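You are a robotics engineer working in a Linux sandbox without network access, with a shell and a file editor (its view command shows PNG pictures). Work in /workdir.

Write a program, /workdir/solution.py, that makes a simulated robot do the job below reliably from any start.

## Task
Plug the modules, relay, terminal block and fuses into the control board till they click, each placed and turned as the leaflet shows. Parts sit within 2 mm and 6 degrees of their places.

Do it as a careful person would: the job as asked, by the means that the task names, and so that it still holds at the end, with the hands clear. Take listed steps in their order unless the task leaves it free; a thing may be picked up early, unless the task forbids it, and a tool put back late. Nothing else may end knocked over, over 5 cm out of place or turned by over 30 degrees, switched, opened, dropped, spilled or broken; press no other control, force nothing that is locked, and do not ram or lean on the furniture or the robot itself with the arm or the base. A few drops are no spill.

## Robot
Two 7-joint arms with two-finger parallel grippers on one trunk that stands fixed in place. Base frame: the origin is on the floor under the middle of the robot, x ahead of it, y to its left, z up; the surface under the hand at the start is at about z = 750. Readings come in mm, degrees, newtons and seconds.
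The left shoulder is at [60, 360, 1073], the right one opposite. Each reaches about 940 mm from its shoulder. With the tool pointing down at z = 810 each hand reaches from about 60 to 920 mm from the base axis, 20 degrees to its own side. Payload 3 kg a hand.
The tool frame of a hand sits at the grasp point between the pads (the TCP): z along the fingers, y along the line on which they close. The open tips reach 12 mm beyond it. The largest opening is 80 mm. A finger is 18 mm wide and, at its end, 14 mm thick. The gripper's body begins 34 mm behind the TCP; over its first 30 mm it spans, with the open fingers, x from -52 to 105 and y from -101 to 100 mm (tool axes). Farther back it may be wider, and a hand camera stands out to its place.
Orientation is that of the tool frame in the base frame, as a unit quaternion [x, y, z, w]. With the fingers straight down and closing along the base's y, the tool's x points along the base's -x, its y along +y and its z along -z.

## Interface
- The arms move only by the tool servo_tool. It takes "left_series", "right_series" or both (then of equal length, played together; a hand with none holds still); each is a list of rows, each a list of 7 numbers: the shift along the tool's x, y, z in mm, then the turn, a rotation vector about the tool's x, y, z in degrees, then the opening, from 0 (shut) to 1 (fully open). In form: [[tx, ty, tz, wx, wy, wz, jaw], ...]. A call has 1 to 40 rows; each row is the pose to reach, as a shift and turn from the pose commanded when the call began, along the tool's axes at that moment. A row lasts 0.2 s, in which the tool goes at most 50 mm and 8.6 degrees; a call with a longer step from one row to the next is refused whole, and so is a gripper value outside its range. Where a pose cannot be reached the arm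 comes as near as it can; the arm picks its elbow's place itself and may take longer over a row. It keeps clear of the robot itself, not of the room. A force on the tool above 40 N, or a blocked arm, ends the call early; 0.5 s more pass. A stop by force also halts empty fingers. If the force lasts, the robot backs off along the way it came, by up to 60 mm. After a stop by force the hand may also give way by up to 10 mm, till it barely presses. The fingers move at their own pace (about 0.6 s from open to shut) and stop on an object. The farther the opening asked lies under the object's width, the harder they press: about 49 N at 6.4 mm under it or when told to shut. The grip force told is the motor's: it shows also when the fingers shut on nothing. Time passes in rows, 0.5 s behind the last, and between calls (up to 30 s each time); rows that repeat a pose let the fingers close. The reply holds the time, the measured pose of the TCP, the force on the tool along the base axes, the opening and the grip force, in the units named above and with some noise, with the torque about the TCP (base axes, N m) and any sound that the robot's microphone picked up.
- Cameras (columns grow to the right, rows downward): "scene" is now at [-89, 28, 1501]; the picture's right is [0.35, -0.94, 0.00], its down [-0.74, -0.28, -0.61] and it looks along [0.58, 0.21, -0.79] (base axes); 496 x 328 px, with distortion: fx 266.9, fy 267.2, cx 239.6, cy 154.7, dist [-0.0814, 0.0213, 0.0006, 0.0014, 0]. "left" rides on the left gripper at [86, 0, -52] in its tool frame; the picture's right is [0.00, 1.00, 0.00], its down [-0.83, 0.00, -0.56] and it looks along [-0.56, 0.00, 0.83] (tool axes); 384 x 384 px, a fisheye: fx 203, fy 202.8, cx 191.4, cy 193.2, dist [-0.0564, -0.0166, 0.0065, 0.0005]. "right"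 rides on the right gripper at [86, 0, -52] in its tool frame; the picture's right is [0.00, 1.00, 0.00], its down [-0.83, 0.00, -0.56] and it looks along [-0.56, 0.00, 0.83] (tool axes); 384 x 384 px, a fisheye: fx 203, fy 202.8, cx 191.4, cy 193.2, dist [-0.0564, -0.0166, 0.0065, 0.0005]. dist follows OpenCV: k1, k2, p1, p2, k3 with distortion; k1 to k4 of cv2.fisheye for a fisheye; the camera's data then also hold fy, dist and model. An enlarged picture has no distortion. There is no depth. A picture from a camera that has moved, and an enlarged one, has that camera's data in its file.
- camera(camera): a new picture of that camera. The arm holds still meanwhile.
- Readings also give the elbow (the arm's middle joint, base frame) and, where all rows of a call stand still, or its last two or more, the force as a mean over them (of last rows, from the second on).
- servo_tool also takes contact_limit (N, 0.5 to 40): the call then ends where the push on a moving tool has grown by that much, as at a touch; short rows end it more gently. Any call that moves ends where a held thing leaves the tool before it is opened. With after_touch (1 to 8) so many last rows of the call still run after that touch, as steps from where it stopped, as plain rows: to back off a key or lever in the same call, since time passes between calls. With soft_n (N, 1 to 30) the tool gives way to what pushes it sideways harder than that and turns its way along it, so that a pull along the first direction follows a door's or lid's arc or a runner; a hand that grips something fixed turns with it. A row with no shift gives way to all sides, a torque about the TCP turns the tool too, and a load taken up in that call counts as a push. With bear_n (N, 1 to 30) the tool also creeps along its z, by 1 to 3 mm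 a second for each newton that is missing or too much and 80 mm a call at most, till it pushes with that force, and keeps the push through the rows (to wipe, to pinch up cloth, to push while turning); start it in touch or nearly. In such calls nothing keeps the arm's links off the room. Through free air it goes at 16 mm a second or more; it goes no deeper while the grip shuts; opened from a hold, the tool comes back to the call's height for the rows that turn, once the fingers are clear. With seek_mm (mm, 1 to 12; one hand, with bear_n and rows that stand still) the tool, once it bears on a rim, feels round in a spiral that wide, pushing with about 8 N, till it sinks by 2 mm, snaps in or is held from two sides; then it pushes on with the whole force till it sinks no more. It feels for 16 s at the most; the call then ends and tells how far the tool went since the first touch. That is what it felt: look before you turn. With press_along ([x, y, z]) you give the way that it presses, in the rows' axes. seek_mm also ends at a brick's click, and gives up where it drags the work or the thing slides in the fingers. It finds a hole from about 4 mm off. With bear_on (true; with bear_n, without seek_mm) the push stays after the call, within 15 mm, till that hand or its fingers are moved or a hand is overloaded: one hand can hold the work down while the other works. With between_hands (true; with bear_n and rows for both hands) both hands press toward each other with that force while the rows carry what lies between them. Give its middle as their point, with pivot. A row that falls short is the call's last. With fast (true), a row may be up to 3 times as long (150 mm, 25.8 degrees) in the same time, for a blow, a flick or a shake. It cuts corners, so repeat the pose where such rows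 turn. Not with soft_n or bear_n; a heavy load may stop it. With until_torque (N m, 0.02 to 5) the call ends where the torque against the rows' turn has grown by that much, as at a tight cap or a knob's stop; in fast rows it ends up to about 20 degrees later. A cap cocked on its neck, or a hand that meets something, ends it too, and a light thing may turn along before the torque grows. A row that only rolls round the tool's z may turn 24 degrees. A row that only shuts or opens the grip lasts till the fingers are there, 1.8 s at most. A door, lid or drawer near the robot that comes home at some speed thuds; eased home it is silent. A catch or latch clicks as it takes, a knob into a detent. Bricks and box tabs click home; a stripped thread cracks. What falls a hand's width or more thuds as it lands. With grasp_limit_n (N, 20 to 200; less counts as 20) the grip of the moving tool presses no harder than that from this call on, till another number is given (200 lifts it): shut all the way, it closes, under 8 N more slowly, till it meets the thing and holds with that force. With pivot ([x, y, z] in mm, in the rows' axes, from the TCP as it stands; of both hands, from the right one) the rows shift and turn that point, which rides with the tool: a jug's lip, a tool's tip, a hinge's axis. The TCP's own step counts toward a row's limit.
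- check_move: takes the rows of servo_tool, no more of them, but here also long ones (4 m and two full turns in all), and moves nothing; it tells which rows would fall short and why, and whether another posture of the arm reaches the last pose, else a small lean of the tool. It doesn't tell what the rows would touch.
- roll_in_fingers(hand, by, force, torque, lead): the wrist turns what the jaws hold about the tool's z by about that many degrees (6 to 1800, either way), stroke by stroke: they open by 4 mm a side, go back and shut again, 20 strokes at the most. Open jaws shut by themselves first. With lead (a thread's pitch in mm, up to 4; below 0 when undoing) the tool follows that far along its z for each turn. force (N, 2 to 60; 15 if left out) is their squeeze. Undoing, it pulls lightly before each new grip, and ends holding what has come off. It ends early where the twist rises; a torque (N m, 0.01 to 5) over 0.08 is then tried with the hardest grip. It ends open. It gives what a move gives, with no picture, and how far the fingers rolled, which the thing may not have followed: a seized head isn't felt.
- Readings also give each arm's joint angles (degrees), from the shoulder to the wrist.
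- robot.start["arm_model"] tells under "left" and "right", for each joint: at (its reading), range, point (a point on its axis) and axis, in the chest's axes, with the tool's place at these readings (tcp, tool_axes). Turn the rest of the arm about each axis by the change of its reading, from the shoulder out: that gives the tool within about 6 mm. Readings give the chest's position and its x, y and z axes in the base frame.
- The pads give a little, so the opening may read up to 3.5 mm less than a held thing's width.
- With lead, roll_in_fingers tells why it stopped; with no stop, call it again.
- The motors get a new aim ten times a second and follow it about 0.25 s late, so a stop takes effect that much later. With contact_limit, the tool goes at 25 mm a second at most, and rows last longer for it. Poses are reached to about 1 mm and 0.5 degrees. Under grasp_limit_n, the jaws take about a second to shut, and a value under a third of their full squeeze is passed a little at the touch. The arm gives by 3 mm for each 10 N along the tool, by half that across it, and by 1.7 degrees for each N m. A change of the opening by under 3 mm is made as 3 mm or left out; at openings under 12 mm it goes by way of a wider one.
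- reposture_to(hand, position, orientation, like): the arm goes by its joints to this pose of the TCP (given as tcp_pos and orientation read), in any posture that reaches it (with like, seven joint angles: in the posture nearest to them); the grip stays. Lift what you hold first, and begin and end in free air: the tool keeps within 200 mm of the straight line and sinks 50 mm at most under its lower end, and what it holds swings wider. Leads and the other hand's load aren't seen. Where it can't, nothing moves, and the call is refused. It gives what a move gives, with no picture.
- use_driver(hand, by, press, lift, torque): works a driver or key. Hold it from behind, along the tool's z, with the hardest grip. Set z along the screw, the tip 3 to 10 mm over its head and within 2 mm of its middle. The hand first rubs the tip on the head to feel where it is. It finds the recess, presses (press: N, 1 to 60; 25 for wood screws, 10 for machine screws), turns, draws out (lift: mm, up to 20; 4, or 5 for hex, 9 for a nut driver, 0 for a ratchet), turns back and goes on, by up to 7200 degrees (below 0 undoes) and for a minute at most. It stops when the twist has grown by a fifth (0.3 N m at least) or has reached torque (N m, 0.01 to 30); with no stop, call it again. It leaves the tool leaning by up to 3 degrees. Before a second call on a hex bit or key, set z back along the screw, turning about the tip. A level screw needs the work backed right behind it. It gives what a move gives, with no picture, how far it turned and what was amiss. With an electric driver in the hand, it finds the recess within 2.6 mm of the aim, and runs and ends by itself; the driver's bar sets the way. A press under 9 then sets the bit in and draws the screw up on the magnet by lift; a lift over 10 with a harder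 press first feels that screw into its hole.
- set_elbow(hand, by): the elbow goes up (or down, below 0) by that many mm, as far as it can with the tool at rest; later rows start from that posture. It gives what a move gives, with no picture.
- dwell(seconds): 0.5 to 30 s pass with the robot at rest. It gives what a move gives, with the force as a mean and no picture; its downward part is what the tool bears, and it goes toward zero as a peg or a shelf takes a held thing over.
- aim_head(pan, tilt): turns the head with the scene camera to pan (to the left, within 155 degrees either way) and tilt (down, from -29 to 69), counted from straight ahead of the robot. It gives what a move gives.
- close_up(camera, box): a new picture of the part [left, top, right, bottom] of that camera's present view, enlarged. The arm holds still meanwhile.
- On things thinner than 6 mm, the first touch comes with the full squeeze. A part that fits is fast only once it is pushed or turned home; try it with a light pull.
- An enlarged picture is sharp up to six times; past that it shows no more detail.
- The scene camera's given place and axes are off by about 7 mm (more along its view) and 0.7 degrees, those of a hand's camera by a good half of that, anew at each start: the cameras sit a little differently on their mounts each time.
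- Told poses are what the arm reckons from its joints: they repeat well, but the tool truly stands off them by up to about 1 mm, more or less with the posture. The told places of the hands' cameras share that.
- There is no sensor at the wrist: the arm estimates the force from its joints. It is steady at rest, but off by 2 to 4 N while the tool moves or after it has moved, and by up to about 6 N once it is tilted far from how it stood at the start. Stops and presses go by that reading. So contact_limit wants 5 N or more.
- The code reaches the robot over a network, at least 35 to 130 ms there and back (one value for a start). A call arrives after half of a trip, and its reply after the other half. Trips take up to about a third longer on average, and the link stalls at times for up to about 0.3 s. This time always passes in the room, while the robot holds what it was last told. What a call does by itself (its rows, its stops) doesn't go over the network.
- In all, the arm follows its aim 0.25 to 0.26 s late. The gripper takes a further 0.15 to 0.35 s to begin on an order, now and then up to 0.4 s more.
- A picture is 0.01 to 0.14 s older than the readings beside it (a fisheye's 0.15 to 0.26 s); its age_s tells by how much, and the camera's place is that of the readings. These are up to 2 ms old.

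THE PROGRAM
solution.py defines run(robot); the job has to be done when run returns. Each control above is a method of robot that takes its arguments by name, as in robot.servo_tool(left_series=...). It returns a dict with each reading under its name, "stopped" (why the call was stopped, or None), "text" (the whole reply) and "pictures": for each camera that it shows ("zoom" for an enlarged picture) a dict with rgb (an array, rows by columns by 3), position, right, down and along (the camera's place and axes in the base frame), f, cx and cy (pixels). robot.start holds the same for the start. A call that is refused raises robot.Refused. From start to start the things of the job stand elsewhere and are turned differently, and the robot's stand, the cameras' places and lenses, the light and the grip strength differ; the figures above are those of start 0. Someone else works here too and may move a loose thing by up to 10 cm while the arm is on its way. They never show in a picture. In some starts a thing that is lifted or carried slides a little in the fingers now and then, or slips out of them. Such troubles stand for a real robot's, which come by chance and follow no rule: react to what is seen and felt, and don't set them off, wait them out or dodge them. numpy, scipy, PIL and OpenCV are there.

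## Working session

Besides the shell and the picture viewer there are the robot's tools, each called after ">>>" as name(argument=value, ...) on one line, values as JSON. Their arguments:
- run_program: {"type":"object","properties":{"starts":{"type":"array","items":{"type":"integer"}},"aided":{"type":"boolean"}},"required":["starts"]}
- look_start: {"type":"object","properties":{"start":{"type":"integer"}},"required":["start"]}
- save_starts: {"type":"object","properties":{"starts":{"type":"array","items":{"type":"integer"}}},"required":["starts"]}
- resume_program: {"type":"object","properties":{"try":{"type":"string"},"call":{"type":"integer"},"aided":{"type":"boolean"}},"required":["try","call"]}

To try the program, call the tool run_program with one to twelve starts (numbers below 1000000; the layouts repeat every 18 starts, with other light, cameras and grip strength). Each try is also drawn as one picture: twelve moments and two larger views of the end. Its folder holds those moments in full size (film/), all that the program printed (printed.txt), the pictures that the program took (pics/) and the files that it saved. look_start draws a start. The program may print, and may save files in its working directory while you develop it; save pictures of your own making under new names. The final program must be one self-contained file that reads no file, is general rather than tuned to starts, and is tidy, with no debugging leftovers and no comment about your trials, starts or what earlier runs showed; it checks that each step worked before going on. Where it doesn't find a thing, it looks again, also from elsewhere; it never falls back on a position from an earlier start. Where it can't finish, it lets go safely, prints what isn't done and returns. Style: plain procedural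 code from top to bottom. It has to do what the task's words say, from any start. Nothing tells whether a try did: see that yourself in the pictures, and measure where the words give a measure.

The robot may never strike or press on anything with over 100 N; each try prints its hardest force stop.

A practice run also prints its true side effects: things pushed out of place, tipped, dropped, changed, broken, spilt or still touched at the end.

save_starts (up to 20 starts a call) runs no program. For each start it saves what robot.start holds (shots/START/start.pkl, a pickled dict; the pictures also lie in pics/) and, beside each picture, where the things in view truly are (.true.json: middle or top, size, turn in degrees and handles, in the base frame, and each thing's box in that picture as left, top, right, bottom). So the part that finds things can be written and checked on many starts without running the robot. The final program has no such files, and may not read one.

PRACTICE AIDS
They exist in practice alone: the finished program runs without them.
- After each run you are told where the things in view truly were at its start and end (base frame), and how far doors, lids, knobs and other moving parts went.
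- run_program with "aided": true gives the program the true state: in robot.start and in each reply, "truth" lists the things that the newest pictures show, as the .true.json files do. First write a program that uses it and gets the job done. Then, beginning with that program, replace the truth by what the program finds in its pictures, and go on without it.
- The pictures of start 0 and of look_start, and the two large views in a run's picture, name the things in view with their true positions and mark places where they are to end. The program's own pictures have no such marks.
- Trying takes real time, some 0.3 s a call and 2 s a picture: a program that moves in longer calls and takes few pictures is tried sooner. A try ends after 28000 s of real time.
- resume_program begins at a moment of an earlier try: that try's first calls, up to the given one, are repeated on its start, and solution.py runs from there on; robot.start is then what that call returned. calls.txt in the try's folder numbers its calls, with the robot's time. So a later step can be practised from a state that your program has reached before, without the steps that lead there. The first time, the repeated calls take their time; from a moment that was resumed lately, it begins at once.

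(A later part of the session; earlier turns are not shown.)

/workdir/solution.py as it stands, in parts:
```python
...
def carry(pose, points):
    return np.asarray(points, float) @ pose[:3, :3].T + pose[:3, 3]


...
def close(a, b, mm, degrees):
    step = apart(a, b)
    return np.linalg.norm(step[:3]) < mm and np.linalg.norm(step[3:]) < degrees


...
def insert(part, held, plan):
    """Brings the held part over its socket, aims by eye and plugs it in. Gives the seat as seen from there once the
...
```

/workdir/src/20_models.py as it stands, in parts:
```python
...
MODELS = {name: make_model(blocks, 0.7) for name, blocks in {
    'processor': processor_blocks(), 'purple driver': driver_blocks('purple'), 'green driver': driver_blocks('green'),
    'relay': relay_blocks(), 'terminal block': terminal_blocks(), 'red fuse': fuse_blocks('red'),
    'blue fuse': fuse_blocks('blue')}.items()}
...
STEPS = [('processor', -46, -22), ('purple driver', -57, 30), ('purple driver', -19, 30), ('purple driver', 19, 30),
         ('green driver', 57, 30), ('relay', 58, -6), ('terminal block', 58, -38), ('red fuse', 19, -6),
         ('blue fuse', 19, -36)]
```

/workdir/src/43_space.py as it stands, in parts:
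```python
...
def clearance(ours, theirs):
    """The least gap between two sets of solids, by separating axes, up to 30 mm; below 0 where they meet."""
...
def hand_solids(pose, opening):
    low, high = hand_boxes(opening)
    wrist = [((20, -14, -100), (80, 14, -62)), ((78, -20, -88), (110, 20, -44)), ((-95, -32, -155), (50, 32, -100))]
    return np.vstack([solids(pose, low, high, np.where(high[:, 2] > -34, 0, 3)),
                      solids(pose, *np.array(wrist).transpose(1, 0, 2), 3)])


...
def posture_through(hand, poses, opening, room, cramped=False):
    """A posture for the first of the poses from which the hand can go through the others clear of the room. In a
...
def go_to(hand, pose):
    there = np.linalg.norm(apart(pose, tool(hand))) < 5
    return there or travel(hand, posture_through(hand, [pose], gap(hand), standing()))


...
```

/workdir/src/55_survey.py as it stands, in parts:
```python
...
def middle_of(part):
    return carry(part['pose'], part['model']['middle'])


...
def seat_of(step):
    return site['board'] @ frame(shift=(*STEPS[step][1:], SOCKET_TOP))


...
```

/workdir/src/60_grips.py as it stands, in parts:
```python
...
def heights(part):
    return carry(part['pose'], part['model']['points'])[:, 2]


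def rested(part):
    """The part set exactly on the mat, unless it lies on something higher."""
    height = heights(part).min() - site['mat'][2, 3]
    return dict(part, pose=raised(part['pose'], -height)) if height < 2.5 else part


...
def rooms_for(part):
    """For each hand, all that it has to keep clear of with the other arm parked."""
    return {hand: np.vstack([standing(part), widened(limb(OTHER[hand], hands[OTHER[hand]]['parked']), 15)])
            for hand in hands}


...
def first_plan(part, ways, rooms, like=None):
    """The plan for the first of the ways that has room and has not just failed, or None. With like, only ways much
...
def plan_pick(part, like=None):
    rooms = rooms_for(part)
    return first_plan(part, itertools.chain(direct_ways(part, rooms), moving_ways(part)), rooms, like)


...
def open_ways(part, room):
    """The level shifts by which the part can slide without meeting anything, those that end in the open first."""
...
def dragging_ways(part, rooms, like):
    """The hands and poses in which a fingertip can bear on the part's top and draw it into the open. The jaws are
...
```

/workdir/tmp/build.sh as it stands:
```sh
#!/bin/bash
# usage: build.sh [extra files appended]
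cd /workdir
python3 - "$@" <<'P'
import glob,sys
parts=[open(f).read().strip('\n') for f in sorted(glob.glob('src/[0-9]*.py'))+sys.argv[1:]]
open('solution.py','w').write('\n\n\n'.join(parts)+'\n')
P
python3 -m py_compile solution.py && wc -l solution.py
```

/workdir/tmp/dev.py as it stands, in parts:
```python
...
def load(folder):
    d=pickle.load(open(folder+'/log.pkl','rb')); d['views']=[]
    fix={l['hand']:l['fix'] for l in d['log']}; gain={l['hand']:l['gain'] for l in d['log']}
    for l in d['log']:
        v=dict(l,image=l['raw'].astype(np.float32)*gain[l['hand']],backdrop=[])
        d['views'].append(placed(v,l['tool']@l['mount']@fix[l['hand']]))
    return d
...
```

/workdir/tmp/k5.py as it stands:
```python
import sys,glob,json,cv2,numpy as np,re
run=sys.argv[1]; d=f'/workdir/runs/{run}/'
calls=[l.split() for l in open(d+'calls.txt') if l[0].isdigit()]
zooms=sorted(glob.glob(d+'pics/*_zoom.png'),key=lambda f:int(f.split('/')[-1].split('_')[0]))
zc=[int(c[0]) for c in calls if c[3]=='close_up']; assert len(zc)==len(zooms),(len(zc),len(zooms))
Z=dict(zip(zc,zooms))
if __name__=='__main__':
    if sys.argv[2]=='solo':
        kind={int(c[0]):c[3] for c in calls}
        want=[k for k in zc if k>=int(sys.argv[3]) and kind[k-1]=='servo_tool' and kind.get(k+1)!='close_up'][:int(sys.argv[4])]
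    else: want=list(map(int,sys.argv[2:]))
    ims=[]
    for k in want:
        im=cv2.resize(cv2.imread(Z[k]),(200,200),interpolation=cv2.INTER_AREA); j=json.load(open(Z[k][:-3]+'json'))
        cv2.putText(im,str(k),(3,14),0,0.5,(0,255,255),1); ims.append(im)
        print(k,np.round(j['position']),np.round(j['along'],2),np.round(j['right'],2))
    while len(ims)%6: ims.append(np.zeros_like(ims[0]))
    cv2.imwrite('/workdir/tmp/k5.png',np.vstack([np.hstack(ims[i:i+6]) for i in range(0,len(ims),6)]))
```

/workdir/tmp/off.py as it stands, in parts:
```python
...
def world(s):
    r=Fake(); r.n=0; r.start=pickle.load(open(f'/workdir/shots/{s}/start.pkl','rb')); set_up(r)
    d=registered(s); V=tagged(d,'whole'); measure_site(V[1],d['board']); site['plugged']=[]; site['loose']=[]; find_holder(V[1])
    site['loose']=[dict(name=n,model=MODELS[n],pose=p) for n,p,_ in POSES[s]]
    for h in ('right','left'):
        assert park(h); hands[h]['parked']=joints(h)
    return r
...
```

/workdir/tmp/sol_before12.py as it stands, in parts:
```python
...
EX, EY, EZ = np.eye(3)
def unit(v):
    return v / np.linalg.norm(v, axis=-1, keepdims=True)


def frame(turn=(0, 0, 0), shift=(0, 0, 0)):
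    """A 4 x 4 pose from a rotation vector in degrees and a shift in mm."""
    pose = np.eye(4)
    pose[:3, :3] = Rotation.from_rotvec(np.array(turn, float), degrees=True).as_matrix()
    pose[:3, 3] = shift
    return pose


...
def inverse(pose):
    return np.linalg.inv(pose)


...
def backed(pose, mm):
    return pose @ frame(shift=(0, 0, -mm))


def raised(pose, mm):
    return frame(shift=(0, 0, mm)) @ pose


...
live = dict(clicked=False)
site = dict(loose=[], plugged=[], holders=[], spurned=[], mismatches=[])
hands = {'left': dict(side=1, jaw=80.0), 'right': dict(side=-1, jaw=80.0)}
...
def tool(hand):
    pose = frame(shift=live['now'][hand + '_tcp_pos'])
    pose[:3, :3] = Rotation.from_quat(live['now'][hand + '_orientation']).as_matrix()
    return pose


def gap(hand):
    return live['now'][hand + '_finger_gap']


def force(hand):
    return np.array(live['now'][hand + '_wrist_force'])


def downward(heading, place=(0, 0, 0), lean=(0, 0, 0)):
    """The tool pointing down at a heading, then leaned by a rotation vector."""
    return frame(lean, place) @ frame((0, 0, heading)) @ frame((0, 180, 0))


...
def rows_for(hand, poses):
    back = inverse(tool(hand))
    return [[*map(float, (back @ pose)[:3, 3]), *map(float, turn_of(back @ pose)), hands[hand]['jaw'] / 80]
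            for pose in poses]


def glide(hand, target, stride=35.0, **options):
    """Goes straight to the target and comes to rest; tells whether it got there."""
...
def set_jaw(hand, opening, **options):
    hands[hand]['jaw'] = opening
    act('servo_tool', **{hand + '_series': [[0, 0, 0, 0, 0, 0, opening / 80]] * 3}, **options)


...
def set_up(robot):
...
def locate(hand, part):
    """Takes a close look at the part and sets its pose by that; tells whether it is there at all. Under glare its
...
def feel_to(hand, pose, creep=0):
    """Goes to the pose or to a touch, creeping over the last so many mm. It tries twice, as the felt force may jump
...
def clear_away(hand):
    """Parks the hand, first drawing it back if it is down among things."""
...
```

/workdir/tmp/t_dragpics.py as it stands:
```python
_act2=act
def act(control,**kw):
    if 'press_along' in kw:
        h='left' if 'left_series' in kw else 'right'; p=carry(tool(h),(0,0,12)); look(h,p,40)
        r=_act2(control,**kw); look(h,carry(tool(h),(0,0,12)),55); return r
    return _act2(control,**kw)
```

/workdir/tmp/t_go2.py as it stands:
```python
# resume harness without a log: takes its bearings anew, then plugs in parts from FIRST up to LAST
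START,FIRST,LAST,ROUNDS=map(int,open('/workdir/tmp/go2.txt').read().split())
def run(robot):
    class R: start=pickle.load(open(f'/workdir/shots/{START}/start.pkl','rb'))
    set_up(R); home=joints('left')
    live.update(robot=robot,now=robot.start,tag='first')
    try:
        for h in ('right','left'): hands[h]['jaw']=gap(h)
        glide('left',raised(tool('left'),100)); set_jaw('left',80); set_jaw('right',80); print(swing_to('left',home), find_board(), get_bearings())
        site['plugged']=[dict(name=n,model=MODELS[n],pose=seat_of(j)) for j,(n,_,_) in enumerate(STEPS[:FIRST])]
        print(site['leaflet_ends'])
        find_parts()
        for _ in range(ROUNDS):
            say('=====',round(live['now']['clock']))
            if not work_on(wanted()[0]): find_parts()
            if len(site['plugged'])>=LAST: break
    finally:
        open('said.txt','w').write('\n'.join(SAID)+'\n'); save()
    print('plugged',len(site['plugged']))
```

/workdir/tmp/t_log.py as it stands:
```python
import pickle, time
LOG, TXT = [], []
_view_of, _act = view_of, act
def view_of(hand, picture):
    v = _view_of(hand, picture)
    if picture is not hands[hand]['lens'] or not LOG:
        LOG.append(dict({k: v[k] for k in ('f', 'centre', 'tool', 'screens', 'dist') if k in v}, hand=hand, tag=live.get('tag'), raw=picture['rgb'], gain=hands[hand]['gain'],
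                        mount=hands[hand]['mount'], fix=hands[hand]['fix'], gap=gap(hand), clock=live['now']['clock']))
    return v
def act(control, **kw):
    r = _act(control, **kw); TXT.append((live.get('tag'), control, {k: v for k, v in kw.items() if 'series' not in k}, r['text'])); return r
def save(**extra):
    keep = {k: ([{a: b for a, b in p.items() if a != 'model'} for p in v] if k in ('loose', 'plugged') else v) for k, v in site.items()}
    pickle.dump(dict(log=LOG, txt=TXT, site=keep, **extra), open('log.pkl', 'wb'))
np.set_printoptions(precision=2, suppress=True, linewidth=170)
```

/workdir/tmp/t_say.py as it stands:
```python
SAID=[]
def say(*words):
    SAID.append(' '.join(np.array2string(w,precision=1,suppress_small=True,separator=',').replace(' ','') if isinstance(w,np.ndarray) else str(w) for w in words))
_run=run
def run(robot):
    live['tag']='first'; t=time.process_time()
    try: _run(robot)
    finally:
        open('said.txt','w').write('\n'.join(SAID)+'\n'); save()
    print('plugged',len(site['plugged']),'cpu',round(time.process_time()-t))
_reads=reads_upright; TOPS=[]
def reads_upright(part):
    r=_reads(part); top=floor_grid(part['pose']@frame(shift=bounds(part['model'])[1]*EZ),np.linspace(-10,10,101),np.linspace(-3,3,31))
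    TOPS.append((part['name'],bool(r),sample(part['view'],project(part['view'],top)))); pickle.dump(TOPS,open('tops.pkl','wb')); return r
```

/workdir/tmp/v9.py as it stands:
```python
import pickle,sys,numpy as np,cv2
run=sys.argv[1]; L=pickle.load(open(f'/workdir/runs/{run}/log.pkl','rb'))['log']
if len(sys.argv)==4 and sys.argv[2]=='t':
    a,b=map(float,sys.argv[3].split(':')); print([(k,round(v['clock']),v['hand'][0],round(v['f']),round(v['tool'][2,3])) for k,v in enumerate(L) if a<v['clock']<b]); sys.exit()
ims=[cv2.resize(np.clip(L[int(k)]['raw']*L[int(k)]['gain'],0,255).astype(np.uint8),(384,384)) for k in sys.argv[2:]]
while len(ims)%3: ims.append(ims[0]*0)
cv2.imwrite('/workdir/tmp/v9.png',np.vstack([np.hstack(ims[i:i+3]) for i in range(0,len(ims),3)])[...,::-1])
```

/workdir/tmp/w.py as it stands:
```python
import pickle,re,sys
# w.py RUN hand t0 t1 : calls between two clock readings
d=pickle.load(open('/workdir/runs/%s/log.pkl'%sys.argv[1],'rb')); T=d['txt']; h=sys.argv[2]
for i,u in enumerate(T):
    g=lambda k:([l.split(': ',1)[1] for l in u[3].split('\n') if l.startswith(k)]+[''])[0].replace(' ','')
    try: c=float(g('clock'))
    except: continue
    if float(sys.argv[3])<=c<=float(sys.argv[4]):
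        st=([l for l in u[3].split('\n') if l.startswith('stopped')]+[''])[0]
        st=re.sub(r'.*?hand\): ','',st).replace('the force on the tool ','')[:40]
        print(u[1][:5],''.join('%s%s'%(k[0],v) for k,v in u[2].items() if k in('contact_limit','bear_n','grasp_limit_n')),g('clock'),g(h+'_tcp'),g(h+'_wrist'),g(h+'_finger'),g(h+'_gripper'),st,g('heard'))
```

View /workdir/tmp/v9.png

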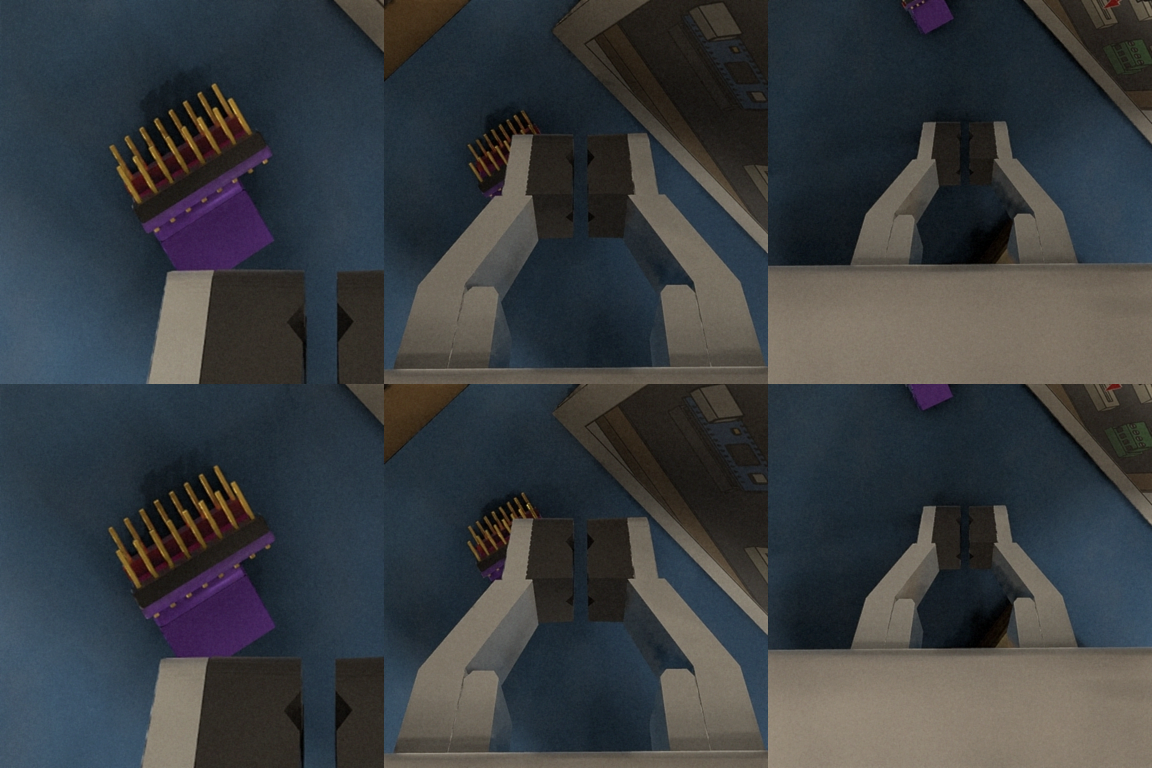

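```bash
cd /workdir; grep -H -B4 -A1 "^drag " runs/0[2-4]*/said.txt 2>/dev/null | grep "plan.*drag\|drag \|dragged" | sed 's/runs\///; s/.said.txt//' | cut -c1-140; grep -n "say('plan'" src/*.py; sed -n '/^def open_ways/,/^def in_the_way/p' src/60_grips.py
```

```text
023_start1-plan left drag [0.,0.,0.,0.] 0 [23.9,-0.4,25.3]
023_start1:drag [1.1,0.,0.8,-0.2,-0.2,0.3] [11.6,43.5,0.]
023_start1-dragged [13.1,43.9,-11.7,-0.2,-0.2,0.3] None
023_start1-plan left drag [0.,0.,0.,0.] 0 [26.4,2.4,24.6]
023_start1:drag [0.7,-0.4,0.6,0.1,0.1,-0.] [11.6,43.5,0.]
023_start1-dragged [12.5,42.7,-11.2,-0.,0.1,-0.] None
023_start11-plan left drag [-10.6,-10.6,0.,-45.] 0 [98.1,46.5,9.6]
023_start11:drag [0.4,-0.,0.5,0.2,-0.1,0.1] [-39.,-22.5,0.]
023_start11-dragged [-35.4,-24.5,-9.1,0.1,-0.2,0.1] None
032_start29-plan left drag [-13.,0.,0.,-0.] 0 [97.8,47.7,7.2]
032_start29:drag [-1.7,-0.4,-2.7,0.3,0.5,-0.1] [-39.,-22.5,0.]
032_start29-dragged [-41.1,-24.1,-8.5,0.1,0.3,-0.] None
032_start29-plan right drag [-10.4,-38.6,0.,165.] 0 [120.3,85.5,1.]
032_start29:drag [2.2,0.5,-0.4,0.3,-0.3,-0.1] [-65.,0.,0.]
032_start29-dragged [-36.3,-4.2,-4.3,0.3,-1.5,-0.] None
034_start47-plan left drag [-13.,0.,0.,-0.] 0 [96.6,47.8,7.8]
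034_start47:drag [0.3,0.5,2.3,0.,-0.3,0.] [-39.,-22.5,0.]
034_start47-dragged [-39.1,-22.1,0.6,-0.2,0.1,-0.] None
034_start47-plan right drag [-10.6,-10.6,0.,135.] 0 [111.3,38.6,1.2]
034_start47:drag [1.2,0.9,0.1,0.2,-0.3,-0.2] [-43.5,-11.6,0.]
034_start47-dragged [-41.1,-11.6,0.2,0.1,-0.1,-0.2] None
039_start65-plan left drag [-13.,0.,0.,-0.] 0 [97.1,45.,11.1]
039_start65:drag [0.7,-0.2,1.2,0.4,-0.5,0.3] [-39.,-22.5,0.] 4.3 [-0.2,1.5,1.9]
039_start65-dragged [-38.7,-22.9,-11.4,0.,-0.1,0.4] None [0.2,0.8,1.3]
039_start65-plan left drag [0.,0.,0.,0.] 0 [20.5,25.2,33.4]
039_start65:drag [0.7,-0.1,0.1,0.,-0.1,-0.1] [-39.,22.5,0.] 4.6 [0.2,0.6,-0.1]
039_start65-dragged [-11.7,5.5,-0.6,-0.2,-0.5,-0.3] stopped in row 7 (left hand): the force on the tool passed its limit at 40 N (the readin
039_start65-plan left drag [0.,0.,0.,0.] 0 [14.7,22.5,14.8]
039_start65:drag [0.5,0.5,6.7,-0.2,-0.1,0.3] [-16.8,-62.8,0.] 5.9 [-0.8,0.7,0.5]
039_start65-dragged [-3.3,-10.6,6.4,-0.1,-0.1,0.3] stopped in row 5 (left hand): the force on the tool passed its limit at 40 N (the reading
039_start65-plan left drag [9.9,17.1,0.,11.7] 0 [13.2,17.9,14.1]
039_start65:drag [0.4,0.1,5.8,-0.1,0.1,0.2] [-0.,-65.,0.] 4.6 [0.5,1.9,0.7]
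039_start65-dragged [-0.7,-64.9,1.2,-0.,0.1,-0.2] None [0.4,2.1,1.4]
039_start65-plan left drag [0.,0.,0.,-0.] 0 [22.9,13.1,21.2]
039_start65:drag [0.1,-0.2,0.4,-0.,0.,-0.2] [-56.3,32.5,0.] 5.4 [0.1,0.2,0.6]
039_start65-dragged [-56.8,33.2,-12.9,-0.,-0.3,-0.1] None [0.1,0.5,-0.1]
039_start65-plan right drag [-12.3,-8.6,0.,125.] 0 [109.9,31.8,4.8]
039_start65:drag [0.4,0.3,1.1,0.4,-0.4,0.] [-21.7,-12.5,0.] 4.8 [0.9,-2.1,0.9]
039_start65-dragged [-20.,-11.2,1.,0.6,-0.6,0.1] None [4.8,0.2,5.2]
039_start65-plan left drag [0.,0.,0.,60.] 0 [122.9,12.3,0.9]
039_start65:drag [0.2,0.5,0.9,-0.3,0.2,0.1] [-65.,0.,0.] 6.3 [1.7,0.2,2.5]
039_start65-dragged [-63.8,-0.3,0.4,-0.3,-0.2,0.1] None [2.7,-1.9,6.3]
039_start83-plan left drag [-13.,0.,0.,-0.] 0 [98.,45.7,10.1]
039_start83:drag [0.9,0.2,2.6,-0.1,0.2,0.1] [-39.,-22.5,0.] 5.0 [1.8,0.5,1.3]
039_start83-dragged [-39.4,-22.4,-11.6,-0.2,0.4,0.1] None [1.4,0.6,-0.4]
src/70_work.py:90:        say('plan', hand, plan['use'], lean_and_heading(hand, plan['pose']), round(plan.get('width', 0), 1), carry(inverse(site['mat']), middle_of(part)))
def open_ways(part, room):
    """The level shifts by which the part can slide without meeting anything, those that end in the open first."""
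    scored = []
    for length, heading in itertools.product((25, 45, 65), range(0, 360, 15)):
        shift = carry(frame((0, 0, heading)), length * EX)
        poses = [frame(shift=share * shift + 3 * EZ) @ part['pose'] for share in np.linspace(0, 1, 6)]
        spare = [clearance(solids(pose, *bounds(part['model']), 0), room[1:]) for pose in poses]
        end = np.r_[(middle_of(part) + shift)[:2], site['mat'][2, 3]]
        inward = -max(carry(inverse(border), end)[1] for border in site['borders'])
        if min(spare) > min(spare[0], 0) - 1 and inward > 25:
            scored.append((min(elbow_room(end, room), 35) + min(inward, 90) / 2 + spare[-1] / 10, shift))
    return [shift for _, shift in sorted(scored, key=lambda item: -item[0])[:6]]


def dragging_ways(part, rooms, like):
    """The hands and poses in which a fingertip can bear on the part's top and draw it into the open. The jaws are
    ajar, so that nothing gets wedged between them."""
    top, shifts = np.r_[middle_of(part)[:2], heights(part).max()], open_ways(part, rooms['left'])
    tilts = (0, -13, 13, -20, 20, -25, 25, -30, 30, -35, 35)
    leans = (0, -15, 15, -23, -26, -29, -33, 30, 38, 44, 50, 56)
    slants = sorted(itertools.product(tilts, leans), key=np.linalg.norm) if shifts else []
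    for (tilt, lean), ahead in itertools.product(slants, (0, 5)):
        tip = frame(shift=(8.5 * np.sign(lean), -15 * np.sign(tilt) if tilt else 9, -12))
        slanted = frame((tilt, 0, 0)) @ frame((0, lean, 0)) @ tip
        poses = [downward(heading, top + ahead * unit(shifts[0])) @ slanted for heading in range(0, 360, 5)]
        poses = [pose for pose in poses if not like or close(pose, like['pose'], 15, 15)]
        poses = [pose for pose in poses if clearance(hand_solids(pose, 4), rooms['left']) >= 0]
        for pose, shift, hand in itertools.product(poses, shifts, hands):
            drawn = [frame(shift=share * shift) @ pose for share in (0, 0.5, 1)]
            if posture_through(hand, drawn, 4, rooms[hand], True) is not None:
                yield hand, dict(at=inverse(part['pose']) @ pose, use='drag', opening=4, shift=shift)


def plan_drag(part, like=None):
    rooms = rooms_for(part)
    return first_plan(part, dragging_ways(rested(part), rooms, like), rooms, like)


def in_the_way(part):
```

```bash
cd /workdir && tmp/build.sh && cat > tmp/k6.py <<'EOF'
exec(open('/workdir/tmp/off.py').read())
R=[r for r in pickle.load(open('/workdir/tmp/k3a.pkl','rb')) if r[4]=='D' or (r[4]=='X' and r[6]<0 and r[9]<12)]
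old_ways=dragging_ways
def pad_ways(part, rooms, like):
    top, shifts = np.r_[middle_of(part)[:2], heights(part).max()], open_ways(part, rooms['left'])
    leans = (0, -8, 8, -15, 15, -19, -23, -26, -29, -33, 23, 30, 38, 44, 50, 56)
    for lean,(opening,side),ahead in itertools.product(leans if shifts else [], ((4,1),(40,1),(40,-1),(79,1),(79,-1)), (0,5)):
        slanted = frame((0, lean, 0)) @ frame(shift=(8.5 * np.sign(lean), side*(opening/2+3), -12))
        poses = [downward(heading, top + ahead * unit(shifts[0])) @ slanted for heading in range(0, 360, 5)]
        poses = [pose for pose in poses if clearance(hand_solids(pose, opening), rooms['left']) >= 0]
        for pose, shift, hand in itertools.product(poses, shifts, hands):
            drawn = [frame(shift=share * shift) @ pose for share in (0, 0.5, 1)]
            if posture_through(hand, drawn, opening, rooms[hand], True) is not None:
                yield hand, dict(at=inverse(part['pose']) @ pose, use='drag', opening=opening, shift=shift, lean=lean)
def job(r):
    L,k=r[:2]; world(L); name=STEPS[k][0]
    site['plugged']=[dict(name=n,model=MODELS[n],pose=seat_of(j)) for j,(n,_,_) in enumerate(STEPS[:k])]
    p=dict(name=name,model=MODELS[name],pose=r[5]); site['loose']=[p]; rooms=rooms_for(p)
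    if plan_pick(p): return None
    a=first_plan(p,old_ways(rested(p),rooms,None),rooms); b=first_plan(p,pad_ways(rested(p),rooms,None),rooms)
    return 'L%-2d %-6s %4.0f %4.0f foot %4.0f wall %4.0f  old %s  pad %s'%(L,name[:6],r[2],r[3],r[6],r[9],'t%d'%np.degrees(np.arcsin(a['pose'][2,1])) if a else 'X','o%d l%d'%(b['opening'],b['lean']) if b else 'X')
with Pool(2) as p:
    for l in p.imap(job,R):
        if l: print(l,flush=True)
EOF
time OMP_NUM_THREADS=1 OPENBLAS_NUM_THREADS=1 timeout 570 python3 tmp/k6.py > tmp/k6.txt; grep -v "old X  pad X" tmp/k6.txt; grep -c "old X  pad X" tmp/k6.txt
```

```text
1944 solution.py
L0  termin -236  -35 foot -240 wall    2  old t0  pad o79 l44
L0  green  -162  185 foot   -7 wall  -68  old t25  pad o40 l-15
L0  termin -223  -98 foot -296 wall  -11  old t13  pad o79 l30
L1  green  -230   58 foot -135 wall   -0  old t-13  pad o79 l-29
L1  red fu -219  143 foot  -50 wall  -10  old X  pad o79 l-26
L1  termin -210   98 foot  -93 wall  -20  old t0  pad o79 l-19
L2  purple -237  -41 foot -194 wall    4  old t13  pad o40 l-33
L2  proces -241   81 foot  -71 wall   10  old t-25  pad o79 l50
L2  red fu -191  127 foot  -27 wall  -40  old X  pad o79 l-8
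L3  red fu -234  -49 foot -222 wall   -1  old X  pad o79 l44
L3  purple -186  119 foot  -51 wall  -41  old t-25  pad o79 l0
L3  red fu -229 -111 foot -284 wall  -10  old t0  pad o79 l-23
L4  blue f  -22  117 foot  -28 wall -209  old X  pad o79 l-8
L4  termin   37  133 foot  -12 wall -268  old t0  pad o40 l38
L4  red fu    2  119 foot  -26 wall -233  old X  pad o79 l-8
L4  blue f -245 -131 foot -276 wall   10  old X  pad o79 l50
L4  purple -238 -191 foot -336 wall    1  old t19  pad o79 l44
L5  purple -226   37 foot  -92 wall   -6  old t-19  pad o79 l38
L5  purple -178  118 foot  -10 wall  -53  old t-25  pad o79 l-15
L6  red fu -238 -113 foot -225 wall    3  old X  pad o79 l44
L6  purple -242  -93 foot -204 wall    8  old t19  pad o79 l50
L6  blue f -199   68 foot  -48 wall  -33  old t-19  pad o40 l-15
L8  red fu -120   38 foot  -67 wall -113  old t0  pad o4 l0
L8  purple -214   46 foot  -59 wall  -19  old X  pad o79 l-19
L8  termin -232 -129 foot -234 wall   -1  old t25  pad o79 l44
L8  purple -239    9 foot  -96 wall    6  old t29  pad X
L8  purple -231    7 foot  -98 wall   -2  old t24  pad o79 l44
L8  purple -218 -111 foot -216 wall  -15  old t13  pad o79 l30
L9  termin    5  118 foot  -18 wall -234  old t-13  pad o79 l-8
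L9  red fu -192   94 foot  -18 wall  -38  old X  pad o79 l-15
L9  purple -245 -117 foot -221 wall    8  old t25  pad o79 l50
L9  blue f -230 -101 foot -207 wall   -7  old t13  pad o79 l38
L10 purple -228   55 foot -116 wall   -3  old t0  pad o79 l-29
L10 green  -240 -143 foot -314 wall    2  old t13  pad o40 l-33
L11 blue f -246 -116 foot -254 wall    9  old X  pad o79 l50
L11 red fu -193   97 foot  -37 wall  -37  old X  pad o79 l-8
L11 termin -177  121 foot  -12 wall  -51  old X  pad o79 l-15
L12 purple -233 -122 foot -206 wall   -2  old t24  pad o79 l44
L12 termin    6  117 foot  -17 wall -237  old t13  pad o79 l-15
L13 blue f -213 -180 foot -255 wall  -23  old t19  pad o79 l-19
L13 red fu -119   38 foot  -61 wall -114  old t0  pad o4 l0
L13 green    -2  111 foot  -14 wall -229  old t0  pad o4 l-15
L13 blue f -221 -135 foot -209 wall  -15  old t19  pad o79 l30
L14 blue f -221 -134 foot -265 wall  -12  old t0  pad o79 l-23
L15 purple -182   89 foot  -52 wall  -51  old t19  pad o40 l0
L15 purple -225   79 foot  -68 wall   -9  old t-19  pad o79 l-23
L15 red fu  -15   84 foot  -30 wall -218  old t-25  pad o40 l-8
L15 red fu -211  -95 foot -238 wall  -25  old t13  pad o79 l-15
L15 relay  -227  -21 foot -167 wall   -9  old t19  pad o79 l-26
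L15 relay  -246 -174 foot -322 wall    8  old t0  pad o79 l50
L16 proces -224  -90 foot -245 wall  -10  old t13  pad o79 l-23
L16 purple -230 -161 foot -316 wall   -7  old t19  pad o79 l38
L16 proces  -30    4 foot -151 wall -201  old t0  pad o4 l0
L17 purple -235  -74 foot -198 wall   -1  old t13  pad o79 l-33
14
real	7m0.101s
user	13m38.709s
sys	0m1.800s
```

```bash
cd /workdir && python3 - <<'EOF'
p='/workdir/src/60_grips.py'; s=open(p).read()
a=s.index('def dragging_ways'); b=s.index('def plan_drag')
s=s[:a]+'''def dragging_ways(part, rooms, like):
    """The hands and poses in which the end of one pad can bear on the part's top and draw it into the open. The wider
    the jaws stand, the farther that pad reaches to the side of the hand."""
    top, shifts = np.r_[middle_of(part)[:2], heights(part).max()], open_ways(part, rooms['left'])
    leans = (0, -8, 8, -15, 15, -19, -23, 23, -26, -29, 30, -33, 38, 44, 50, 56) if shifts else ()
    for lean, opening, side, ahead in itertools.product(leans, (4, 40, 79), (1, -1), (0, 5)):
        pad = frame(shift=(8.5 * np.sign(lean), side * (opening / 2 + 3), -12))
        slanted = frame((0, lean, 0)) @ frame((1.5 * side, 0, 0)) @ pad
        poses = [downward(heading, top + ahead * unit(shifts[0])) @ slanted for heading in range(0, 360, 5)]
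        poses = [pose for pose in poses if not like or close(pose, like['pose'], 15, 15)]
        poses = [pose for pose in poses if clearance(hand_solids(pose, opening), rooms['left']) >= 0]
        for pose, shift, hand in itertools.product(poses, shifts, hands):
            drawn = [frame(shift=share * shift) @ pose for share in (0, 0.5, 1)]
            if posture_through(hand, drawn, opening, rooms[hand], True) is not None:
                yield hand, dict(at=inverse(part['pose']) @ pose, use='drag', opening=opening, shift=shift)


'''+s[b:]
open(p,'w').write(s)
EOF
tmp/build.sh && python3 - <<'EOF'
import sys; sys.path.insert(0,'/workdir')
from solution import *
for side in (1,-1):
    P=downward(0)@frame((1.5*side,0,0))@frame(shift=(0,side*(79/2+3),-12))
    print(side,carry(P,[(0,-side*y,12) for y in (53.5,39.5,-39.5,-53.5)]).round(1).tolist())
EOF
```

```text
1942 solution.py
1 [[-0.0, -11.0, 0.3], [0.0, 3.0, -0.1], [0.0, 82.0, -2.1], [0.0, 96.0, -2.5]]
-1 [[-0.0, 11.0, 0.3], [0.0, -3.0, -0.1], [0.0, -82.0, -2.1], [0.0, -96.0, -2.5]]
```

```bash
cd /workdir && echo "104 3 4 3" > tmp/go2.txt; tmp/build.sh tmp/t_log.py tmp/t_say.py tmp/t_dragpics.py tmp/t_go2.py
```

```text
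2004 solution.py
```

>>> resume_program(try="049_start104", call=208)

```text
start 104: the program ran to its end; ended at 512 s after 120 calls; force stops 0; side effects: none; picture: runs/052_start104/film.png
truly, at the start (base frame, mm): purple driver module middle [678.0, 517.0, 759.0], turned -109.0 degrees; purple driver module middle [561.0, 249.0, 759.0], turned 21.0 degrees; purple driver module middle [531.0, 515.0, 759.0], turned -122.0 degrees; green driver module middle [570.0, 378.0, 759.0], turned -157.0 degrees; processor module middle [522.0, 110.0, 760.0], turned 132.0 degrees; red blade fuse middle [485.0, 67.0, 754.0], turned -91.0 degrees; blue blade fuse middle [733.0, 206.0, 754.0], turned -53.0 degrees; orange relay middle [728.0, 138.0, 760.0], turned 122.0 degrees; terminal block middle [509.0, 282.0, 758.0], turned -137.0 degrees; glue bottle cap middle [620.0, -120.0, 901.0], turned -90.0 degrees; glue bottle middle [620.0, -120.0, 821.0], turned -90.0 degrees; parts holder middle [637.0, 140.0, 759.0], turned -90.0 degrees
truly, at the end (base frame, mm): purple driver module middle [533.0, 189.0, 759.0], turned -116.0 degrees; purple driver module middle [677.0, 387.0, 783.0], turned -90.0 degrees; purple driver module middle [677.0, 349.0, 783.0], turned -90.0 degrees; green driver module middle [570.0, 378.0, 759.0], turned -157.0 degrees; processor module middle [625.0, 377.0, 781.0], turned -90.0 degrees; red blade fuse middle [485.0, 67.0, 754.0], turned -91.0 degrees; blue blade fuse middle [733.0, 206.0, 754.0], turned -53.0 degrees; orange relay middle [728.0, 138.0, 760.0], turned 122.0 degrees; terminal block middle [509.0, 282.0, 758.0], turned -137.0 degrees; parts holder middle [637.0, 140.0, 759.0], turned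 -90.0 degrees; glue bottle middle [620.0, -120.0, 821.0], turned -90.0 degrees; glue bottle cap middle [620.0, -120.0, 901.0], turned -90.0 degrees; control board leaflet middle [877.0, 335.0, 885.0], turned -91.0 degrees
True True True
[-218.  206.]
plugged 3
```

```bash
cd /workdir && cut -c1-150 runs/052_start104/said.txt | grep -v "^board\|^survey"; python3 tmp/v9.py 052_start104 t 370:480 | tr ')' '\n' | awk -F, '$NF<850' | tr '\n' ' '
```

```text
===== 354
plan left drag [0.9,-1.2,0.,125.] 0 [-196.,101.7,7.7]
locate [-0.7,-0.2,-1.1,0.5,-0.5,-0.3] m2.2 a0.56 low -0.9 tilt 100
locate [0.1,-0.4,0.3,0.,0.1,0.1] m2.1 a0.60 low -0.6 tilt 100
drag [0.6,1.4,0.3,0.4,-0.6,0.2] [-56.3,-32.5,0.] 6.5 [0.4,0.9,2.2]
dragged [-52.1,-29.3,-11.1,0.2,-0.7,0.5] None [8.4,5.6,4.6]
===== 406
plan left drag [1.,-1.1,0.,130.] 0 [-195.4,99.6,6.6]
locate [-1.4,-0.4,-0.4,2.4,0.7,0.2] m2.2 a0.53 low -1.9 tilt 102
locate [0.2,-0.9,0.5,-2.6,-0.8,-0.8] m2.1 a0.64 low -0.7 tilt 100
drag [0.3,0.6,1.1,0.1,-0.3,0.5] [-56.3,-32.5,0.] 6.8 [0.4,0.2,2.9]
dragged [-52.6,-25.9,-6.,0.3,-0.3,0.2] None [11.5,10.3,4.1]
===== 457
plan left move [27.1,-33.4,0.,-140.9] 24.2 [-188.7,91.8,7.1]
locate [0.1,-0.4,-0.2,0.8,0.5,-0.3] m2.5 a0.55 low -0.6 tilt 100
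locate [-0.2,0.4,0.3,-0.3,0.8,0.3] m2.4 a0.68 low -0.4 tilt 99
down [-0.4,-0.3,-0.1,0.3,-0.2,-0.3]  None
gap 22.3 24.1
set down [142.9,-119.,15.4] 20.2 False
locate [2.,-1.,1.5,-0.3,-1.4,-16.] m2.5 a0.61 low 0.0 tilt 100
[(24, 379, 'l', 1059, 848 , (25, 383, 'l', 809, 803 , (26, 391, 'l', 395, 778 , (27, 394, 'l', 241, 766 , (44, 432, 'l', 1075, 848 , (45, 436, 'l', 815, 803 , (46, 443, 'l', 395, 778 , (47, 447, 'l', 241, 771 
```

```bash
cd /workdir && python3 tmp/v9.py 052_start104 25 26 27 45 46 47; python3 tmp/w.py 052_start104 left 384 398
```

```text
servo c12 386.7 [710.1,497.6,784.5] [0.0,-0.8,1.5] 79.8 0.0  
servo c7 389.0 [710.5,496.9,778.1] [-0.5,-1.0,2.8] 79.8 0.0 changed by as much as was asked; the com 
servo c8 390.6 [710.7,498.6,777.8] [0.4,0.9,2.2] 79.8 0.1 changed by as much as was asked; the com 
servo b6.5c18 394.2 [658.0,467.9,766.4] [8.4,5.6,4.6] 78.4 0.0  
servo  395.3 [653.8,467.6,767.7] [1.6,7.0,-2.2] 79.1 0.1  
servo  396.5 [652.3,464.5,830.2] [0.3,-1.5,1.5] 79.8 0.0  
```

View /workdir/tmp/v9.png

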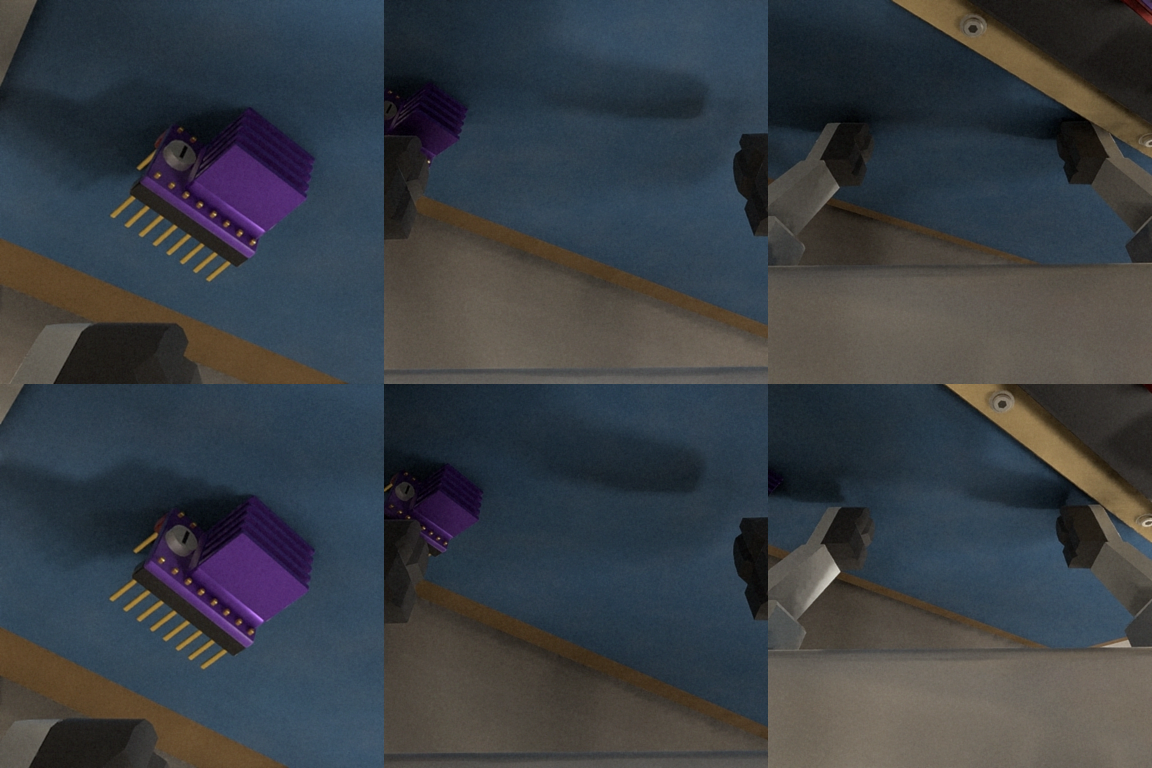

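```bash
cd /workdir; cat > tmp/t_fric.py <<'EOF'
def trial(part,label,toward,y,lean,tilt,mode,load,rows,length=16,turn=0):
    M=part['model']; zs=part['pose'][:3,2]; base=np.degrees(np.arctan2(zs[1],zs[0]))
    shift=carry(frame((0,0,base+toward)),length*EX)
    top=np.r_[middle_of(part)[:2],heights(part).max()]
    pose=downward(turn,top)@frame((0,lean,0))@frame((tilt,0,0))@frame(shift=(8.5*np.sign(lean),10+y,-12))
    glide('left',backed(pose,40)); locate('left',part); before=middle_of(part)
    pose[:2,3]+=before[:2]-top[:2]
    glide('left',raised(pose,7)); free=force('left'); feel_to('left',raised(pose,-5),12); z0=tool('left')[2,3]; f0=force('left')-free
    if mode=='pos':
        start=raised(tool('left'),-0.3*load); drawn=[start]*3+[frame(shift=s*shift)@start for s in np.linspace(0,1,rows)]
        act('servo_tool',left_series=rows_for('left',drawn+drawn[-1:]*2))
    else:
        start=tool('left'); drawn=[start]*(5 if mode=='wait' else 0)+[frame(shift=s*shift)@start for s in np.linspace(0,1,rows)]
        act('servo_tool',left_series=rows_for('left',drawn),bear_n=float(free[2]+load),contact_limit=18,press_along=(-tool('left')[2,:3]).tolist())
    f1=force('left')-free; dz=tool('left')[2,3]-z0
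    glide('left',raised(tool('left'),8)); glide('left',backed(tool('left'),35)); ok=locate('left',part)
    print('%s %-22s to%4d y%2d l%3d t%3d %s %2dN r%d: moved %5.1f of %d  dz %.1f'%(part['name'][:5],label,toward,y,lean,tilt,mode,load,rows,(middle_of(part)-before)@unit(shift),length,dz),f0.round(0),f1.round(0),ok)
def run(robot):
    class R: start=pickle.load(open('/workdir/shots/104/start.pkl','rb'))
    set_up(R); d=pickle.load(open('/workdir/runs/052_start104/log.pkl','rb'))
    live.update(robot=robot,now=robot.start,tag='first')
    for l in d['log']: hands[l['hand']].update(fix=l['fix'],gain=l['gain'])
    site.update({k:d['site'][k] for k in ('board','mat','borders','holders','leaflet_ends','mismatches')})
    site['loose']=[dict(p,model=MODELS[p['name']]) for p in d['site']['loose'] if p['name']!='purple driver']
    site['plugged']=[dict(p,model=MODELS[p['name']]) for p in d['site']['plugged']]; del d
    for h in ('right','left'): hands[h]['jaw']=gap(h); clear_away(h)
    P={p['name']:p for p in site['loose']}
    exec(open('/workdir/tmp/fric.txt').read(),globals(),locals())
    save()
EOF
cat > tmp/fric.txt <<'EOF'
g=P['green driver']
go_to('left',downward(0,middle_of(g)+90*EZ)); set_jaw('left',20)
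trial(g,'as now',0,3,0,1.5,'bear',5,4)
trial(g,'as now',180,3,0,1.5,'bear',5,4)
trial(g,'as now',90,3,0,1.5,'bear',5,4)
trial(g,'slow',270,3,0,1.5,'wait',5,12)
trial(g,'slow',0,3,0,1.5,'wait',5,12)
trial(g,'hard',180,3,0,1.5,'wait',12,12)
trial(g,'hard',0,3,0,1.5,'wait',12,12)
trial(g,'pos',180,3,0,1.5,'pos',5,12)
trial(g,'pos',0,3,0,1.5,'pos',5,12)
trial(g,'inner corner',90,0,0,12,'wait',5,12)
trial(g,'outer corner',270,13,0,-15,'wait',5,12)
t=P['terminal block']
go_to('left',downward(0,middle_of(t)+90*EZ))
trial(t,'as now',0,3,0,1.5,'bear',5,4)
trial(t,'slow',180,3,0,1.5,'wait',5,12)
trial(t,'edge',0,3,-25,1.5,'wait',5,12)
trial(t,'inner corner',180,0,0,12,'wait',5,12)
trial(t,'outer corner',0,13,0,-15,'wait',5,12)
EOF
tmp/build.sh tmp/t_log.py tmp/t_say.py tmp/t_fric.py
```

```text
2006 solution.py
```

>>> resume_program(try="049_start104", call=208)

```text
start 104: the program ran to its end; ended at 564 s after 148 calls; force stops 1, the hardest at 40 N; side effects: none; picture: runs/053_start104/film.png
truly, at the start (base frame, mm): purple driver module middle [678.0, 517.0, 759.0], turned -109.0 degrees; purple driver module middle [561.0, 249.0, 759.0], turned 21.0 degrees; purple driver module middle [531.0, 515.0, 759.0], turned -122.0 degrees; green driver module middle [570.0, 378.0, 759.0], turned -157.0 degrees; processor module middle [522.0, 110.0, 760.0], turned 132.0 degrees; red blade fuse middle [485.0, 67.0, 754.0], turned -91.0 degrees; blue blade fuse middle [733.0, 206.0, 754.0], turned -53.0 degrees; orange relay middle [728.0, 138.0, 760.0], turned 122.0 degrees; terminal block middle [509.0, 282.0, 758.0], turned -137.0 degrees; glue bottle cap middle [620.0, -120.0, 901.0], turned -90.0 degrees; glue bottle middle [620.0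, -120.0, 821.0], turned -90.0 degrees; parts holder middle [637.0, 140.0, 759.0], turned -90.0 degrees
truly, at the end (base frame, mm): purple driver module middle [749.0, 526.0, 759.0], turned -105.0 degrees; purple driver module middle [677.0, 387.0, 783.0], turned -90.0 degrees; purple driver module middle [677.0, 349.0, 783.0], turned -90.0 degrees; processor module middle [625.0, 377.0, 781.0], turned -90.0 degrees; red blade fuse middle [485.0, 67.0, 754.0], turned -91.0 degrees; orange relay middle [728.0, 138.0, 760.0], turned 122.0 degrees; terminal block middle [477.0, 292.0, 758.0], turned -136.0 degrees; parts holder middle [637.0, 140.0, 759.0], turned -90.0 degrees; glue bottle cap middle [620.0, -120.0, 901.0], turned -90.0 degrees; control board leaflet middle [877.0, 335.0, 885.0], turned -91.0 degrees; glue bottle middle [620.0, -120.0, 821.0], turned -90.0 degrees
green as now                 to   0 y 3 l  0 t  1 bear  5N r4: moved   3.4 of 16  dz -0.7 [ 1. -0.  2.] [3. 1. 3.] True
green as now                 to 180 y 3 l  0 t  1 bear  5N r4: moved   2.2 of 16  dz -0.3 [ 1.  2. -1.] [-2.  0.  6.] True
green as now                 to  90 y 3 l  0 t  1 bear  5N r4: moved   2.7 of 16  dz -0.1 [ 0. -1.  1.] [ 0. -2.  6.] True
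green slow                   to 270 y 3 l  0 t  1 wait  5N r12: moved  11.3 of 16  dz -0.8 [-1. -0. -0.] [-0. -4.  5.] True
green slow                   to   0 y 3 l  0 t  1 wait  5N r12: moved   5.1 of 16  dz -0.9 [0. 0. 1.] [ 2. -1.  5.] True
green hard                   to 180 y 3 l  0 t  1 wait 12N r12: moved  -1.9 of 16  dz 0.0 [ 0. -2. -1.] [ 1. -1. -0.] True
green hard                   to   0 y 3 l  0 t  1 wait 12N r12: moved  11.7 of 16  dz -0.2 [1. 2. 2.] [ 7.  5. 12.] True
green pos                    to 180 y 3 l  0 t  1 pos  5N r12: moved  -1.8 of 16  dz -0.3 [ 1.  1. -0.] [-1. -0.  1.] True
green pos                    to   0 y 3 l  0 t  1 pos  5N r12: moved   2.1 of 16  dz -1.8 [ 1. -0.  1.] [2. 0. 0.] True
green inner corner           to  90 y 0 l  0 t 12 wait  5N r12: moved   3.9 of 16  dz 0.6 [-1. -1.  2.] [-0. -2.  4.] True
green outer corner           to 270 y13 l  0 t-15 wait  5N r12: moved   7.6 of 16  dz 1.3 [-0.  2.  3.] [ 3. -1.  6.] True
termi as now                 to   0 y 3 l  0 t  1 bear  5N r4: moved  15.0 of 16  dz 0.1 [ 1. -0.  1.] [ 2. -2.  1.] True
termi slow                   to 180 y 3 l  0 t  1 wait  5N r12: moved  15.7 of 16  dz -0.5 [0. 0. 0.] [-2.  2.  6.] True
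termi edge                   to   0 y 3 l-25 t  1 wait  5N r12: moved   7.2 of 16  dz -0.2 [-3.  1.  1.] [ 0. -3.  6.] True
termi inner corner           to 180 y 0 l  0 t 12 wait  5N r12: moved  14.7 of 16  dz -0.5 [-0.  1. -0.] [4. 4. 6.] True
termi outer corner           to   0 y13 l  0 t-15 wait  5N r12: moved  15.7 of 16  dz -0.1 [-1. -1. -1.] [ 2. -3.  4.] True
```

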